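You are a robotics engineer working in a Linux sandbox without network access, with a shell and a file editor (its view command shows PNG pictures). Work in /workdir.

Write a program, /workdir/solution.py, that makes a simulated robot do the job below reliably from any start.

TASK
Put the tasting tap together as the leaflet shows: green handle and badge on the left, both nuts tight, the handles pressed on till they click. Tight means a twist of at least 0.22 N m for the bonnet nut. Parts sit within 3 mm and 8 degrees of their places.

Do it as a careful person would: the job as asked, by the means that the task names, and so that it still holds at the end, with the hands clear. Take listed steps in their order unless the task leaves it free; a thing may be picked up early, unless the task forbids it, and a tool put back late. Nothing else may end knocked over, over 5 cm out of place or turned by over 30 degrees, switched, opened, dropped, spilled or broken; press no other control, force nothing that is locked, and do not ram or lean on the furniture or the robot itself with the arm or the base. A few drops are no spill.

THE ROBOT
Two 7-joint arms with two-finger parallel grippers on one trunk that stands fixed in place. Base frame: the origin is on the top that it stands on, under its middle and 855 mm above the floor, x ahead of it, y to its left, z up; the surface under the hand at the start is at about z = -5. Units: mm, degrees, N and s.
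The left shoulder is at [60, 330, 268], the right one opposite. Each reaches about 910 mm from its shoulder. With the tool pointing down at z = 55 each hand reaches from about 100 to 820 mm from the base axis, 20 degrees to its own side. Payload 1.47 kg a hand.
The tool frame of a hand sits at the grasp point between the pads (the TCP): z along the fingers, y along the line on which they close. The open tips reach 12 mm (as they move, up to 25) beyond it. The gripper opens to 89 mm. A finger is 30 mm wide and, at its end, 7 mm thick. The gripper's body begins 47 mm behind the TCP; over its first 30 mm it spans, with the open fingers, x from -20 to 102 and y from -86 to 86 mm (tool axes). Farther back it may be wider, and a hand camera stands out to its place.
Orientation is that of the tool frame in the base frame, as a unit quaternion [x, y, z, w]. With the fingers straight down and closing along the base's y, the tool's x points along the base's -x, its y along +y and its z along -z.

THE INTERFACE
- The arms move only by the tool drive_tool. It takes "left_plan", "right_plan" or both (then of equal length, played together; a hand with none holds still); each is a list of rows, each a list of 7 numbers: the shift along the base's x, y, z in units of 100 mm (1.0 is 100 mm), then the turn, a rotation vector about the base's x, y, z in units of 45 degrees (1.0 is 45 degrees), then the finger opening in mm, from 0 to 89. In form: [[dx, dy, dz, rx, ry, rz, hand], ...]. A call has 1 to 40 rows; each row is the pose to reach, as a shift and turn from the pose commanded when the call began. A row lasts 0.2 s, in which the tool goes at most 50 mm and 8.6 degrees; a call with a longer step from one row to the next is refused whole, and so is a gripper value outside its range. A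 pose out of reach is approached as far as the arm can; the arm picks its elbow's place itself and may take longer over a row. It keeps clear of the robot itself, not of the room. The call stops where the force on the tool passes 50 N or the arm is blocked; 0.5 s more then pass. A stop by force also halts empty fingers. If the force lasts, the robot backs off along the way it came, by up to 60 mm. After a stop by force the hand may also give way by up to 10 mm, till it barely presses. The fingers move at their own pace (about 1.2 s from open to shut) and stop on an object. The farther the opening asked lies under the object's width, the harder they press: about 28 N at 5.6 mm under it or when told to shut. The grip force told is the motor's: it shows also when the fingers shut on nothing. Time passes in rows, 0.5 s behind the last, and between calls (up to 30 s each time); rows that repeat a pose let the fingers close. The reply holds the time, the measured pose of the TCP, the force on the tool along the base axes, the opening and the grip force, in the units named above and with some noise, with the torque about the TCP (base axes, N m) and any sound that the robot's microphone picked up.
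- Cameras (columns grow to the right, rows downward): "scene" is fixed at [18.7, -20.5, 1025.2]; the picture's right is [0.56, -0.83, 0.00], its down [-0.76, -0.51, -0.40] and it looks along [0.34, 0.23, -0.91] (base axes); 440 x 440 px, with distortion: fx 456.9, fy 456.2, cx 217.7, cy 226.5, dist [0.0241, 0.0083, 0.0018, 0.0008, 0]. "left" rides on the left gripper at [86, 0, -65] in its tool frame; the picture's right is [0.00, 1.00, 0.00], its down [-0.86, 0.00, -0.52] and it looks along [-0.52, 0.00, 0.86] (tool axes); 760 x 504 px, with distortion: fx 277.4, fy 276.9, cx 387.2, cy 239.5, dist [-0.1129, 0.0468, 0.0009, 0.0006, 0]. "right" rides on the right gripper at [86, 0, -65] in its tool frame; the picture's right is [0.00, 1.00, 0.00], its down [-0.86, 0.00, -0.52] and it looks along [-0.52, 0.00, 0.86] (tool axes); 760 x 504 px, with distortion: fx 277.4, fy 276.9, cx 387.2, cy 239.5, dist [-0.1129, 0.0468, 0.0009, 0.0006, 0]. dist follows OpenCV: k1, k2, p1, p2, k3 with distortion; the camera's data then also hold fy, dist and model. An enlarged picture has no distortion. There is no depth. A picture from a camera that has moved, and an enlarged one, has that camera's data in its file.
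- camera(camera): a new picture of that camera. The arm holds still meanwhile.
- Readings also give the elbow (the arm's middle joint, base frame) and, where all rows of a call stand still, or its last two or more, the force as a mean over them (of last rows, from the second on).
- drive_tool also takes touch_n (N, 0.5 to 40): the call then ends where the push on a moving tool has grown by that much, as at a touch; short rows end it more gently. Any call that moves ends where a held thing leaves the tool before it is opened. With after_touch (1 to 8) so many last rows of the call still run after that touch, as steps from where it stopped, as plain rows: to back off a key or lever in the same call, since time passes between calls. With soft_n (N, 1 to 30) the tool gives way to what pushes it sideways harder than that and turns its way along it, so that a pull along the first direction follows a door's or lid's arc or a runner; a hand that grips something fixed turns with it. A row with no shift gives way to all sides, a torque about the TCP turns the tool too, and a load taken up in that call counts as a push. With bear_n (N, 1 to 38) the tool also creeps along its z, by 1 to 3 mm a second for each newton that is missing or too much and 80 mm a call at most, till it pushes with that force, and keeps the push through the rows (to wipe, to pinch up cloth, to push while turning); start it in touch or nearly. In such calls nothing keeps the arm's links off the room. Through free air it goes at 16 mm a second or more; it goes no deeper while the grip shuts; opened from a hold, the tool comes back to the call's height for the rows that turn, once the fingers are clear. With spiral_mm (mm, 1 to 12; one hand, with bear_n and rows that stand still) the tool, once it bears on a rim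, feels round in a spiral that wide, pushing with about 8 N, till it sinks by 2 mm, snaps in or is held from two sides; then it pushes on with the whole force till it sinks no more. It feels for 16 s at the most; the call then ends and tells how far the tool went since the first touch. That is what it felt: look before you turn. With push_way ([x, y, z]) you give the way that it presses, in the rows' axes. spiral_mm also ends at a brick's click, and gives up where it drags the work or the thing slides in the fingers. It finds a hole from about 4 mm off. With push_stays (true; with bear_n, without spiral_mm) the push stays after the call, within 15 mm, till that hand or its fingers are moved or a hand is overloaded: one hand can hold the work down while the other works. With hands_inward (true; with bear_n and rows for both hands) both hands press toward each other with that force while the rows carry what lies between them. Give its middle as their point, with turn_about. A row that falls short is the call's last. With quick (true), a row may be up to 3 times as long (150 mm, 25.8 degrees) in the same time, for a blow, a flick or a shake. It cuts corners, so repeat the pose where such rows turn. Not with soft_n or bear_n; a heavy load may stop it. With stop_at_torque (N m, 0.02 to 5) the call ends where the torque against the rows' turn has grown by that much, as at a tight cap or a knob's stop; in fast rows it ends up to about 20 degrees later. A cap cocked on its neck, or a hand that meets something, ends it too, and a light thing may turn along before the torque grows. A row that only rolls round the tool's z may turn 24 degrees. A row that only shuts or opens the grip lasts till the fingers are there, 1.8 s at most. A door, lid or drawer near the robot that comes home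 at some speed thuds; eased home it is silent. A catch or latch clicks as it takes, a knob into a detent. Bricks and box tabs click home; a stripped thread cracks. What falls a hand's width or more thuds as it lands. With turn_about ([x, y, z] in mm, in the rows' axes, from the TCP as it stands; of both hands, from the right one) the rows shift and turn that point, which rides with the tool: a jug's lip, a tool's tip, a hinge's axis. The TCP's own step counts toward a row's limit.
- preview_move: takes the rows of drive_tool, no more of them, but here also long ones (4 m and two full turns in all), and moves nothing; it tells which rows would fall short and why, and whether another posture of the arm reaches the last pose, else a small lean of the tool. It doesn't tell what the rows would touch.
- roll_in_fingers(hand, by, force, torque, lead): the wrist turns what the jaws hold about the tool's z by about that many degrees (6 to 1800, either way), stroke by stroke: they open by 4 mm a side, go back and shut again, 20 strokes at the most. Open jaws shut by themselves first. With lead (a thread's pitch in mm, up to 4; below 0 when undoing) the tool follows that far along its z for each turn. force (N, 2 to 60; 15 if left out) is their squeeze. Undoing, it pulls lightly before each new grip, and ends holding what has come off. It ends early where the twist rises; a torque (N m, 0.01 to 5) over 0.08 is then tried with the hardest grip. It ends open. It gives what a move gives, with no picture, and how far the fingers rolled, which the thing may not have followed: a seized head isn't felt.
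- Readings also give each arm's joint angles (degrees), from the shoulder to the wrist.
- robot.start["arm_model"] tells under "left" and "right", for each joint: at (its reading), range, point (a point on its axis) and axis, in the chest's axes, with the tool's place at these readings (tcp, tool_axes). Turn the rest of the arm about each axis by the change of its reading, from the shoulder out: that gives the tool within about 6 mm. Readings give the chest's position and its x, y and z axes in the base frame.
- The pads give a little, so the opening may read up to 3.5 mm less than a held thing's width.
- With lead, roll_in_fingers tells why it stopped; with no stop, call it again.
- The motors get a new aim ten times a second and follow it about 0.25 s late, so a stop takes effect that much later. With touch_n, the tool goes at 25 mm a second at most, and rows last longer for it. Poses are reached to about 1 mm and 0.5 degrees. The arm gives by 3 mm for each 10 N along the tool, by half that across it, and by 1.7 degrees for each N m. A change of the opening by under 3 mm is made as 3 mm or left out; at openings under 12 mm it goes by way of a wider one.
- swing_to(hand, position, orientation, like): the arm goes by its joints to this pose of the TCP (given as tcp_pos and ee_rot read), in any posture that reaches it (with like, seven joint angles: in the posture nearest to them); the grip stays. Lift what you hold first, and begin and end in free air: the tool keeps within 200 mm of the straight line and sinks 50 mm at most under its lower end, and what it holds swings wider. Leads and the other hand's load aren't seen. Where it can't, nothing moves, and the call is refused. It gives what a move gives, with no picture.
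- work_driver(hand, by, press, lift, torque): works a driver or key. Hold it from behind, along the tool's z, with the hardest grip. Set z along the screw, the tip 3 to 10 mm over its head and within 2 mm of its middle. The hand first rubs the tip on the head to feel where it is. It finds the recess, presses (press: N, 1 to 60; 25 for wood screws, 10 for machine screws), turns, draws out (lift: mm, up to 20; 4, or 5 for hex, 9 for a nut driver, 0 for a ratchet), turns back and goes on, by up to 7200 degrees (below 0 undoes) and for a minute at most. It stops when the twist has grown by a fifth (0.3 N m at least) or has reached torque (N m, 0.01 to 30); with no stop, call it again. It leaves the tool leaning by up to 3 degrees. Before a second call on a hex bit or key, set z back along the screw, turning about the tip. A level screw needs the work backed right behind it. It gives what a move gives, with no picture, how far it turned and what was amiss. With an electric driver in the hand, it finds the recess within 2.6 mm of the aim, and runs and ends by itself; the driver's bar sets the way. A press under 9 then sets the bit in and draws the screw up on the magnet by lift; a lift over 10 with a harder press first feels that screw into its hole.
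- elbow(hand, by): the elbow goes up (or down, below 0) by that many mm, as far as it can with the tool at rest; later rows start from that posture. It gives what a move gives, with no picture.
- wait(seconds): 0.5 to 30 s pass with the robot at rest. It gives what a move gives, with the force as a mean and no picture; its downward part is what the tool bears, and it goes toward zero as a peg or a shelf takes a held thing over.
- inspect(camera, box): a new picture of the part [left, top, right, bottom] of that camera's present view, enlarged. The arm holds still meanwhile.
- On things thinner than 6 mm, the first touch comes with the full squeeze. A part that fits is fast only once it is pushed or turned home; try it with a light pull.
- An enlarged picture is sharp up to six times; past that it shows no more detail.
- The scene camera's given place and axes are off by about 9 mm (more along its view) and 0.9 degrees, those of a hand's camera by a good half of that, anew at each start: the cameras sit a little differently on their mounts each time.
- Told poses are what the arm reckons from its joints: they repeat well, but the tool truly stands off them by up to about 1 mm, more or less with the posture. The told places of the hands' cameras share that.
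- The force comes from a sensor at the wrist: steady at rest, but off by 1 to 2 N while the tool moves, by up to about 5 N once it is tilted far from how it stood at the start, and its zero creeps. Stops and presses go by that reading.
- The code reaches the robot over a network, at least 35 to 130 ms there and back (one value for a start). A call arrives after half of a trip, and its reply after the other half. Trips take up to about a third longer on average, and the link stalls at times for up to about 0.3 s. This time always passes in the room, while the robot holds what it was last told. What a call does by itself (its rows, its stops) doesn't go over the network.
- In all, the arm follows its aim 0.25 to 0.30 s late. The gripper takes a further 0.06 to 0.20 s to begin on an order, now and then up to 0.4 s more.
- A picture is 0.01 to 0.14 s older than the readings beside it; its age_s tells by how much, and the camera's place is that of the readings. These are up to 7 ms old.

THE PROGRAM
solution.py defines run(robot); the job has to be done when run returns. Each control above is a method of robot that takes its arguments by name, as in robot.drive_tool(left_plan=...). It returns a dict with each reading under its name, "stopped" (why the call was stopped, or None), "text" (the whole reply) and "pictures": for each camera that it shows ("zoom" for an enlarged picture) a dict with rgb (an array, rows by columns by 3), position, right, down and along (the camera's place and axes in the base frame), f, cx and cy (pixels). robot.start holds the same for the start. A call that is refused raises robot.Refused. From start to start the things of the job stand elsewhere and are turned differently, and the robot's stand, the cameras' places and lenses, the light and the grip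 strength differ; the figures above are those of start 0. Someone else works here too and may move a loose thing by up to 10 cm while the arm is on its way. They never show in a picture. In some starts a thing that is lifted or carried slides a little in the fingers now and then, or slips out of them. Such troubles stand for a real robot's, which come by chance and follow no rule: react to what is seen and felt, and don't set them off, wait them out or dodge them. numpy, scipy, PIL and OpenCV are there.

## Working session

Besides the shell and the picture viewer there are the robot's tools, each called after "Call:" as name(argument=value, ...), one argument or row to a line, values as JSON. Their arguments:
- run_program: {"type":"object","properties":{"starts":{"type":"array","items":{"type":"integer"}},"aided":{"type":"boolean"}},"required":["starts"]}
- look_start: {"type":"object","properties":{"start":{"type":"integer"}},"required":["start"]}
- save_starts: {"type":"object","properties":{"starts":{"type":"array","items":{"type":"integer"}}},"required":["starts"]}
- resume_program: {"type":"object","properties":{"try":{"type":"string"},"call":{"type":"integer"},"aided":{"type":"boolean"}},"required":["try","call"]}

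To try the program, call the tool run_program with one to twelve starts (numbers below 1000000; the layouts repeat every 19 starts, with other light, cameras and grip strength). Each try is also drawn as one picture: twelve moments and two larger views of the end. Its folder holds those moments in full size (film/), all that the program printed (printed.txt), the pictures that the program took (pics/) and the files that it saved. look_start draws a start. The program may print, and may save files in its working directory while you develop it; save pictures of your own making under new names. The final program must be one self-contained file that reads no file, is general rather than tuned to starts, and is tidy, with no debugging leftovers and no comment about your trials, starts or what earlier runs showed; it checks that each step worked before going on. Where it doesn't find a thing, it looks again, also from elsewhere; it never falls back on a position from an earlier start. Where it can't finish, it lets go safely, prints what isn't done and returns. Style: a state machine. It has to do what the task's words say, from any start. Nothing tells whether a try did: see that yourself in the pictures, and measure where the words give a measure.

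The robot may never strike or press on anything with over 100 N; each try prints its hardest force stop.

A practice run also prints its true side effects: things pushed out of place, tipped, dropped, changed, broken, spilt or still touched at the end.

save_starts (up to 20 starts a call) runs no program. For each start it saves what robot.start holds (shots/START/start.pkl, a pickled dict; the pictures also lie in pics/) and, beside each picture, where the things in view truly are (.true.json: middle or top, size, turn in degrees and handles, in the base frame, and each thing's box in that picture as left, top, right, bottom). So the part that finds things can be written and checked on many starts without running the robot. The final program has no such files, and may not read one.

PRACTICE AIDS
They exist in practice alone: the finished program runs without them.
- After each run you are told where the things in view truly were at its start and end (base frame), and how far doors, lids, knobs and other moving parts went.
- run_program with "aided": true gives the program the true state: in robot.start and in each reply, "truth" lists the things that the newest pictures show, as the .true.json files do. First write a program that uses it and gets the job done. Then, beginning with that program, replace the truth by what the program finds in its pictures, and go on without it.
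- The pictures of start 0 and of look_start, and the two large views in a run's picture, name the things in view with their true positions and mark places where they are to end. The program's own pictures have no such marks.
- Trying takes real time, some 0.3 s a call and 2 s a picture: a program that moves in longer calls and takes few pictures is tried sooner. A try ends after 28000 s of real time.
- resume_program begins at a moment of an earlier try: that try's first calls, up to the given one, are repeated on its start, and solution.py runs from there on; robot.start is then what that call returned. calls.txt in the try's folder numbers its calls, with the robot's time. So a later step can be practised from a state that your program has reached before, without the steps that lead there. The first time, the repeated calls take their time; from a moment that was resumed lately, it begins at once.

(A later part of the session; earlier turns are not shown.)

Call:
run_program(
  starts=[78,81,84,86,89,92],
  aided=true,
)

```text
start 78: the program ran to its end; ended at 1404 s after 886 calls; force stops 0; side effects: none; picture: runs/025_start78/film.png
truly, at the start (base frame, mm): drip grid middle [381.0, 314.0, 20.0], turned -89.0 degrees; tap lever middle [281.0, 368.0, 43.0], turned -89.0 degrees; seal ring middle [196.0, 367.0, 20.0], turned -89.0 degrees; tap badge middle [387.0, -166.0, 37.0], turned -89.0 degrees; tap lever middle [282.0, 278.0, 43.0], turned -89.0 degrees; seal ring middle [197.0, 277.0, 20.0], turned -89.0 degrees; tap badge middle [386.0, -81.0, 37.0], turned -89.0 degrees; bonnet nut middle [221.0, -62.0, 15.0], turned 122.0 degrees; tap handle middle [328.0, -157.0, 17.0], turned 34.0 degrees; bonnet nut middle [215.0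, -265.0, 11.0], turned -176.0 degrees; tap handle middle [322.0, -69.0, 17.0], turned -23.0 degrees; tap tower middle [294.0, 88.0, 107.0], turned -89.0 degrees; tap leaflet middle [547.0, 276.0, 129.0], turned -89.0 degrees; crown cap middle [425.0, -373.0, 269.0], turned -51.0 degrees; right curtain middle [99.0, 689.0, 355.0], slid to 644.6 (shut 0.0, open 806.0); blue work board middle [289.0, 88.0, 14.0], turned -89.0 degrees
truly, at the end (base frame, mm): drip grid middle [238.0, 88.0, 32.0], turned -89.0 degrees; tap lever middle [263.0, 146.0, 203.0], turned -93.0 degrees; seal ring middle [263.0, 146.0, 200.0], turned -41.0 degrees; tap badge middle [354.0, 116.0, 227.0], turned -88.0 degrees; tap lever middle [297.0, 117.0, 55.0], turned -65.0 degrees; seal ring middle [271.0, 210.0, 8.0], turned 95.0 degrees; tap badge middle [354.0, 62.0, 227.0], turned -89.0 degrees; bonnet nut middle [263.0, 146.0, 203.0], turned 123.0 degrees; tap handle middle [263.0, 146.0, 264.0], turned 72.0 degrees; bonnet nut middle [215.0, -265.0, 11.0], turned -176.0 degrees; tap handle middle [316.0, -65.0, 17.0], turned 72.0 degrees; beer bottle middle [328.0, -383.0, 134.0], turned -75.0 degrees; beer bottle middle [425.0, -373.0, 134.0], turned -51.0 degrees; tap leaflet middle [547.0, 276.0, 129.0], turned -89.0 degrees; tap tower middle [294.0, 88.0, 107.0], turned -89.0 degrees; right curtain middle [99.0, 689.0, 355.0], slid to 644.6 (shut 0.0, open 806.0)
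truly, parts that move: right curtain slides from 0 (shut) to 806 (open) mm: 644.6 at the start, 644.6 to 644.6 on the way, 644.6 at the end; ring pull turns from 0 (shut) to 85 (open) degrees: -0 at the start, -0 to -0 on the way, -0 at the end
GAVE UP right lever
The tap is assembled.

start 81: the program ran to its end; ended at 1453 s after 907 calls; force stops 0; side effects: none; picture: runs/025_start81/film.png
truly, at the start (base frame, mm): drip grid middle [424.0, 312.0, 18.0], turned -82.0 degrees; tap lever middle [317.0, 352.0, 41.0], turned -82.0 degrees; seal ring middle [233.0, 340.0, 18.0], turned -82.0 degrees; tap badge middle [493.0, -163.0, 35.0], turned -82.0 degrees; tap lever middle [330.0, 263.0, 41.0], turned -82.0 degrees; seal ring middle [246.0, 251.0, 18.0], turned -82.0 degrees; tap badge middle [481.0, -78.0, 35.0], turned -82.0 degrees; bonnet nut middle [291.0, -81.0, 13.0], turned 28.0 degrees; tap handle middle [382.0, -161.0, 15.0], turned 15.0 degrees; bonnet nut middle [334.0, -217.0, 13.0], turned -98.0 degrees; tap handle middle [382.0, -93.0, 45.0], turned -82.0 degrees; tap tower middle [367.0, 77.0, 105.0], turned -82.0 degrees; crown cap middle [559.0, -363.0, 268.0], turned -44.0 degrees; crown cap middle [464.0, -385.0, 268.0], turned -68.0 degrees; blue work board middle [362.0, 76.0, 12.0], turned -82.0 degrees; tap leaflet middle [610.0, 265.0, 127.0], turned -85.0 degrees
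truly, at the end (base frame, mm): drip grid middle [394.0, 370.0, 18.0], turned 106.0 degrees; tap lever middle [329.0, 130.0, 201.0], turned 178.0 degrees; tap badge middle [423.0, 112.0, 225.0], turned -82.0 degrees; tap lever middle [346.0, 15.0, 201.0], turned -139.0 degrees; seal ring middle [346.0, 16.0, 198.0], turned 71.0 degrees; tap badge middle [431.0, 58.0, 225.0], turned 99.0 degrees; bonnet nut middle [304.0, -66.0, 13.0], turned -102.0 degrees; tap handle middle [329.0, 130.0, 262.0], turned -156.0 degrees; bonnet nut middle [329.0, 130.0, 201.0], turned 8.0 degrees; tap handle middle [346.0, 15.0, 262.0], turned -81.0 degrees; crown cap middle [464.0, -385.0, 268.0], turned -68.0 degrees; crown cap middle [559.0, -363.0, 268.0], turned -44.0 degrees; crown cap middle [511.0, -514.0, 268.0], turned -90.0 degrees; crown cap middle [599.0, -479.0, 268.0], turned -104.0 degrees; crown cap middle [674.0, -417.0, 268.0], turned -70.0 degrees; ring pull middle [360.0, -452.0, 158.0], turned to -0.0 degrees (shut 0.0, open 85.0)
truly, parts that move: right curtain slides from 0 (shut) to 806 (open) mm: 644.6 at the start, 644.6 to 644.6 on the way, 644.6 at the end; ring pull turns from 0 (shut) to 85 (open) degrees: -0 at the start, -0 to -0 on the way, -0 at the end
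GAVE UP drip grid
GAVE UP right bonnet nut
The tap is assembled.

start 84: the program ran to its end; ended at 2070 s after 1462 calls; force stops 0; side effects: none; picture: runs/025_start84/film.png
truly, at the start (base frame, mm): drip grid middle [514.0, 245.0, 21.0], turned -96.0 degrees; tap lever middle [419.0, 309.0, 44.0], turned -96.0 degrees; seal ring middle [335.0, 318.0, 21.0], turned -96.0 degrees; tap badge middle [467.0, -233.0, 38.0], turned -96.0 degrees; tap lever middle [411.0, 220.0, 44.0], turned -96.0 degrees; seal ring middle [326.0, 228.0, 21.0], turned -96.0 degrees; tap badge middle [475.0, -148.0, 38.0], turned -96.0 degrees; bonnet nut middle [299.0, -125.0, 16.0], turned 69.0 degrees; tap handle middle [392.0, -244.0, 18.0], turned 89.0 degrees; bonnet nut middle [296.0, -237.0, 16.0], turned -18.0 degrees; tap handle middle [408.0, -141.0, 18.0], turned 111.0 degrees; crown cap middle [384.0, -442.0, 271.0], turned -82.0 degrees; tap tower middle [402.0, 30.0, 108.0], turned -96.0 degrees; crown cap middle [482.0, -443.0, 271.0], turned -58.0 degrees; beer bottle middle [384.0, -442.0, 135.0], turned -82.0 degrees; blue work board middle [397.0, 30.0, 15.0], turned -96.0 degrees
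truly, at the end (base frame, mm): drip grid middle [136.0, -4.0, 13.0], turned -108.0 degrees; tap lever middle [453.0, 176.0, 13.0], turned -59.0 degrees; seal ring middle [492.0, 379.0, 0.0], turned -170.0 degrees; tap badge middle [464.0, 50.0, 228.0], turned -94.0 degrees; tap lever middle [378.0, 90.0, 204.0], turned -95.0 degrees; seal ring middle [377.0, 91.0, 201.0], turned -49.0 degrees; tap badge middle [459.0, -4.0, 228.0], turned -96.0 degrees; bonnet nut middle [378.0, 90.0, 204.0], turned 61.0 degrees; tap handle middle [496.0, -226.0, 18.0], turned 18.0 degrees; bonnet nut middle [296.0, -237.0, 16.0], turned -18.0 degrees; tap handle middle [411.0, -139.0, 18.0], turned 34.0 degrees; crown cap middle [384.0, -442.0, 271.0], turned -82.0 degrees; crown cap middle [482.0, -443.0, 271.0], turned -58.0 degrees; crown cap middle [399.0, -578.0, 271.0], turned -104.0 degrees; ring pull middle [268.0, -482.0, 161.0], turned to -0.0 degrees (shut 0.0, open 85.0); beer bottle middle [384.0, -442.0, 135.0], turned -82.0 degrees
truly, parts that move: ring pull turns from 0 (shut) to 85 (open) degrees: -0 at the start, -0 to -0 on the way, -0 at the end; right curtain slides from 0 (shut) to 806 (open) mm: 644.6 at the start, 644.6 to 644.6 on the way, 644.6 at the end
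GAVE UP drip grid
GAVE UP right lever
GAVE UP green handle
The tap is assembled.

start 86: the program ran to its end; ended at 2682 s after 1567 calls; force stops 0; side effects: none; picture: runs/025_start86/film.png
truly, at the start (base frame, mm): drip grid middle [494.0, 320.0, 19.0], turned -90.0 degrees; tap lever middle [394.0, 376.0, 41.0], turned -90.0 degrees; seal ring middle [309.0, 376.0, 19.0], turned -90.0 degrees; tap badge middle [492.0, -160.0, 36.0], turned -90.0 degrees; tap lever middle [394.0, 286.0, 41.0], turned -90.0 degrees; seal ring middle [309.0, 286.0, 19.0], turned -90.0 degrees; tap badge middle [492.0, -75.0, 36.0], turned -90.0 degrees; bonnet nut middle [293.0, -58.0, 14.0], turned 81.0 degrees; tap handle middle [387.0, -184.0, 15.0], turned -56.0 degrees; bonnet nut middle [289.0, -175.0, 14.0], turned -104.0 degrees; tap handle middle [372.0, -53.0, 15.0], turned 95.0 degrees; crown cap middle [429.0, -375.0, 268.0], turned -76.0 degrees; crown cap middle [527.0, -368.0, 268.0], turned -52.0 degrees; tap tower middle [403.0, 96.0, 106.0], turned -90.0 degrees; beer bottle middle [429.0, -375.0, 132.0], turned -76.0 degrees; ring pull middle [317.0, -426.0, 158.0], turned to -0.0 degrees (shut 0.0, open 85.0)
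truly, at the end (base frame, mm): drip grid middle [348.0, 96.0, 31.0], turned -90.0 degrees; tap lever middle [415.0, 286.0, 41.0], turned -89.0 degrees; seal ring middle [386.0, 223.0, 7.0], turned 82.0 degrees; tap badge middle [463.0, 123.0, 226.0], turned -89.0 degrees; tap lever middle [373.0, 154.0, 201.0], turned -150.0 degrees; tap badge middle [687.0, 30.0, 0.0], turned 139.0 degrees; bonnet nut middle [373.0, 154.0, 202.0], turned 81.0 degrees; tap handle middle [373.0, 154.0, 263.0], turned -61.0 degrees; bonnet nut middle [289.0, -175.0, 14.0], turned -104.0 degrees; tap handle middle [373.0, -53.0, 15.0], turned 31.0 degrees; ring pull middle [317.0, -426.0, 158.0], turned to -0.0 degrees (shut 0.0, open 85.0); beer bottle middle [429.0, -375.0, 132.0], turned -76.0 degrees; beer bottle middle [527.0, -368.0, 132.0], turned -52.0 degrees; tap tower middle [403.0, 96.0, 106.0], turned -90.0 degrees; right curtain middle [217.0, 700.0, 354.0], slid to 644.6 (shut 0.0, open 806.0); tap leaflet middle [674.0, 258.0, 127.0], turned -91.0 degrees
truly, parts that move: ring pull turns from 0 (shut) to 85 (open) degrees: -0 at the start, -0 to -0 on the way, -0 at the end; right curtain slides from 0 (shut) to 806 (open) mm: 644.6 at the start, 644.6 to 644.6 on the way, 644.6 at the end
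GAVE UP right lever
GAVE UP white badge
The tap is assembled.

start 89: the program ran to its end; ended at 1941 s after 1328 calls; force stops 0; side effects: none; picture: runs/025_start89/film.png
truly, at the start (base frame, mm): drip grid middle [517.0, 141.0, 19.0], turned -105.0 degrees; tap lever middle [435.0, 220.0, 42.0], turned -105.0 degrees; seal ring middle [352.0, 242.0, 19.0], turned -105.0 degrees; tap badge middle [394.0, -323.0, 37.0], turned -105.0 degrees; tap lever middle [411.0, 133.0, 42.0], turned -105.0 degrees; seal ring middle [329.0, 155.0, 19.0], turned -105.0 degrees; tap badge middle [415.0, -240.0, 37.0], turned -105.0 degrees; bonnet nut middle [227.0, -190.0, 14.0], turned -105.0 degrees; tap handle middle [297.0, -297.0, 46.0], turned -105.0 degrees; bonnet nut middle [227.0, -276.0, 14.0], turned -128.0 degrees; tap handle middle [319.0, -215.0, 46.0], turned -105.0 degrees; tap tower middle [372.0, -53.0, 106.0], turned -105.0 degrees; blue work board middle [367.0, -52.0, 13.0], turned -105.0 degrees; beer bottle middle [278.0, -515.0, 133.0], turned -91.0 degrees; tap leaflet middle [686.0, 53.0, 128.0], turned -105.0 degrees; beer bottle middle [375.0, -533.0, 133.0], turned -67.0 degrees
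truly, at the end (base frame, mm): drip grid middle [319.0, -39.0, 31.0], turned -105.0 degrees; tap lever middle [328.0, -101.0, 202.0], turned -173.0 degrees; tap badge middle [437.0, -43.0, 227.0], turned 75.0 degrees; tap lever middle [358.0, 10.0, 202.0], turned -105.0 degrees; seal ring middle [329.0, -101.0, 199.0], turned -78.0 degrees; tap badge middle [394.0, -195.0, 8.0], turned -155.0 degrees; bonnet nut middle [423.0, 251.0, 14.0], turned -160.0 degrees; tap handle middle [358.0, 10.0, 263.0], turned -10.0 degrees; bonnet nut middle [358.0, 11.0, 202.0], turned -172.0 degrees; tap handle middle [328.0, -101.0, 263.0], turned -42.0 degrees; ring pull middle [157.0, -536.0, 159.0], turned to -0.0 degrees (shut 0.0, open 85.0); beer bottle middle [278.0, -515.0, 133.0], turned -91.0 degrees; beer bottle middle [375.0, -533.0, 133.0], turned -67.0 degrees; tap tower middle [372.0, -53.0, 106.0], turned -105.0 degrees; right curtain middle [345.0, 578.0, 354.0], slid to 644.6 (shut 0.0, open 806.0); tap leaflet middle [686.0, 53.0, 128.0], turned -105.0 degrees
truly, parts that move: right curtain slides from 0 (shut) to 806 (open) mm: 644.6 at the start, 644.6 to 644.6 on the way, 644.6 at the end; ring pull turns from 0 (shut) to 85 (open) degrees: -0 at the start, -0 to -0 on the way, -0 at the end
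GAVE UP right bonnet nut
GAVE UP white badge
The tap is assembled.

start 92: the program ran to its end; ended at 2087 s after 1286 calls; force stops 0; side effects: none; picture: runs/025_start92/film.png
truly, at the start (base frame, mm): drip grid middle [434.0, 286.0, 18.0], turned -92.0 degrees; tap lever middle [336.0, 345.0, 41.0], turned -92.0 degrees; seal ring middle [251.0, 348.0, 18.0], turned -92.0 degrees; tap badge middle [417.0, -193.0, 35.0], turned -92.0 degrees; tap lever middle [333.0, 255.0, 41.0], turned -92.0 degrees; seal ring middle [248.0, 258.0, 18.0], turned -92.0 degrees; tap badge middle [420.0, -108.0, 35.0], turned -92.0 degrees; bonnet nut middle [209.0, -92.0, 13.0], turned 175.0 degrees; tap handle middle [317.0, -190.0, 45.0], turned -92.0 degrees; bonnet nut middle [222.0, -187.0, 13.0], turned -92.0 degrees; tap handle middle [320.0, -105.0, 45.0], turned -92.0 degrees; tap tower middle [336.0, 65.0, 105.0], turned -92.0 degrees; crown cap middle [446.0, -402.0, 267.0], turned -54.0 degrees; tap leaflet middle [610.0, 215.0, 127.0], turned -94.0 degrees; blue work board middle [331.0, 65.0, 12.0], turned -92.0 degrees; beer bottle middle [446.0, -402.0, 131.0], turned -54.0 degrees
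truly, at the end (base frame, mm): drip grid middle [418.0, 354.0, 18.0], turned 83.0 degrees; tap lever middle [304.0, 8.0, 201.0], turned -130.0 degrees; seal ring middle [464.0, -17.0, 6.0], turned -110.0 degrees; tap badge middle [458.0, -108.0, 22.0], turned -91.0 degrees; tap lever middle [308.0, 124.0, 201.0], turned -91.0 degrees; tap badge middle [420.0, -109.0, 35.0], turned -92.0 degrees; bonnet nut middle [285.0, 68.0, 25.0], turned -167.0 degrees; tap handle middle [308.0, 124.0, 262.0], turned 7.0 degrees; bonnet nut middle [308.0, 124.0, 201.0], turned 75.0 degrees; tap handle middle [304.0, 8.0, 262.0], turned 137.0 degrees; ring pull middle [234.0, -454.0, 158.0], turned to -0.0 degrees (shut 0.0, open 85.0); beer bottle middle [348.0, -407.0, 131.0], turned -78.0 degrees; beer bottle middle [446.0, -402.0, 131.0], turned -54.0 degrees; tap tower middle [336.0, 65.0, 105.0], turned -92.0 degrees; right curtain middle [168.0, 674.0, 353.0], slid to 644.6 (shut 0.0, open 806.0); tap leaflet middle [610.0, 215.0, 127.0], turned -94.0 degrees
truly, parts that move: right curtain slides from 0 (shut) to 806 (open) mm: 644.6 at the start, 644.6 to 644.6 on the way, 644.6 at the end; ring pull turns from 0 (shut) to 85 (open) degrees: -0 at the start, -0 to -0 on the way, -0 at the end
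GAVE UP drip grid
GAVE UP right seal ring
GAVE UP right bonnet nut
GAVE UP green badge
GAVE UP white badge
The tap is assembled.
```

```bash
cd /workdir && python dev/drops.py 78 81 84 86 89 92
```

```text
78 89 drip grid ok (90,224,130) -> 111(83,224,1 t0@83) 0.85 
78 165 left lever ok (10,222,114) -> 190(-22,46,18 t91@-91) 0.47 
78 242 right lever FAIL (4,28,200) ->  0 reach6
78 532 left ring ok (-22,100,260) ->  0 
78 602 left nut ok (-75,-149,189) -> 625(-79,-153,1 t0@-28) 0.86 
78 681 green badge ok (90,-253,99) -> 701(144,-291,31 t88@123) 0.74 SD
78 825 green handle ok (73,-261,164) -> 848(24,-247,9 t86@168) 0.8 
78 clean: ['badge']
81 88 drip grid FAIL (-65,18,245) -> 110(-70,19,44 t165@90) 0.66 gone SD noplace SD
81 199 left lever ok (2,252,93) ->  0 
81 301 left ring ok (-32,88,258) ->  0 
81 404 left nut ok (-98,-145,279) -> 427(-57,-118,25 t148@103) 0.7 
81 544 right nut FAIL (-71,-141,149) -> 564(-80,-130,3 t7@-138) 0.71 reach2 SD
81 647 white badge ok (89,-169,99) -> 671(50,-180,10 t90@-75) 0.72 SD
81 758 green handle ok (22,-235,166) -> 783(-5,-187,8 t85@-175) 0.79 
81 846 white handle ok (4,-111,166) ->  0 
81 clean: ['lever', 'ring', 'badge']
84 85 drip grid FAIL (-52,30,248) -> 108(-194,92,5 t0@-150) 0.66 miss2 SD noplace SD noplace SD noplace SD noplace SD noplace SD noplace
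84 209 left lever ok (1,125,192) ->  0 
84 265 right lever FAIL  ->  0 gone reach2 nofind reach2 gone
84 1046 left ring ok (-21,98,246) ->  0 
84 1117 left nut ok (-87,-163,188) -> 1140(-85,-164,1 t0@-59) 0.82 
84 1196 green badge ok (89,-252,98) -> 1219(130,-215,31 t92@-99) 0.68 SD
84 1317 white badge ok (89,-168,99) ->  0 
84 1391 green handle FAIL (58,-185,270) -> 1416(98,-207,9 t86@-62) 0.8 reach6
84 clean: []
86 104 drip grid ok (44,200,70) -> 127(46,201,0 t1@-0) 0.88 gone SD2
86 222 left lever ok (11,190,144) -> 247(-89,79,19 t90@-1) 0.57 block
86 306 right lever FAIL  ->  0 reach8
86 1032 left ring ok (-20,101,246) ->  0 
86 1101 left nut ok (-108,-154,128) -> 1124(-102,-151,1 t0@-56) 0.88 
86 1207 white badge FAIL (80,-84,214) -> 1236(4,-45,19 t41@79) 0.62 reach gone3 reach
86 1502 green handle ok (11,-313,108) -> 1526(7,-307,8 t85@122) 0.76 
86 clean: ['badge']
89 86 drip grid ok (90,225,130) -> 108(89,225,1 t1@158) 0.87 
89 162 left lever ok (5,158,160) -> 187(-19,8,18 t88@90) 0.52 
89 530 right lever ok (-26,-18,239) -> 555(-91,78,20 t91@2) 0.52 reach2 STOP
89 608 left ring ok (-53,147,151) ->  0 
89 680 right ring ok (-53,148,279) ->  0 
89 758 left nut ok (-34,36,250) -> 784(-82,-251,4 t1@-42) 0.7 
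89 849 right nut FAIL (-71,235,234) -> 879(-28,306,21 t179@160) 0.79 reach2
89 977 green badge ok (103,-213,95) -> 1012(101,-216,0 t2@77) 0.8 reach4
89 1113 white badge FAIL (95,-146,125) -> 1137(76,-156,7 t89@131) 0.66 reach4
89 1263 white handle ok (-2,-85,234) -> 1285(-1,-89,17 t0@-64) 0.69 
89 clean: ['handle']
92 86 drip grid FAIL (45,128,266) -> 108(32,254,32 t168@136) 0.73 SD noplace SD noplace SD noplace SD noplace SD noplace SD noplace SD noplace SD noplace
92 162 left lever ok (-6,269,78) -> 187(4,245,6 t90@-71) 0.58 
92 367 right lever ok (117,49,280) -> 421(146,121,6 t90@153) 0.53 gone
92 512 left ring ok (-40,208,152) ->  0 
92 581 right ring FAIL (-10,-36,367) ->  0 reach6
92 696 left nut ok (-51,1,259) ->  0 
92 751 right nut FAIL  ->  0 reach8
92 882 green badge FAIL (108,-168,149) -> 902(102,-136,13 t52@-99) 0.81 reach6
92 988 white badge FAIL  ->  0 reach4 gone reach
92 1138 green handle ok (19,-164,162) ->  0 
92 1221 white handle ok (-11,-68,280) -> 1243(-14,-142,9 t85@-1) 0.91 
92 clean: []
```

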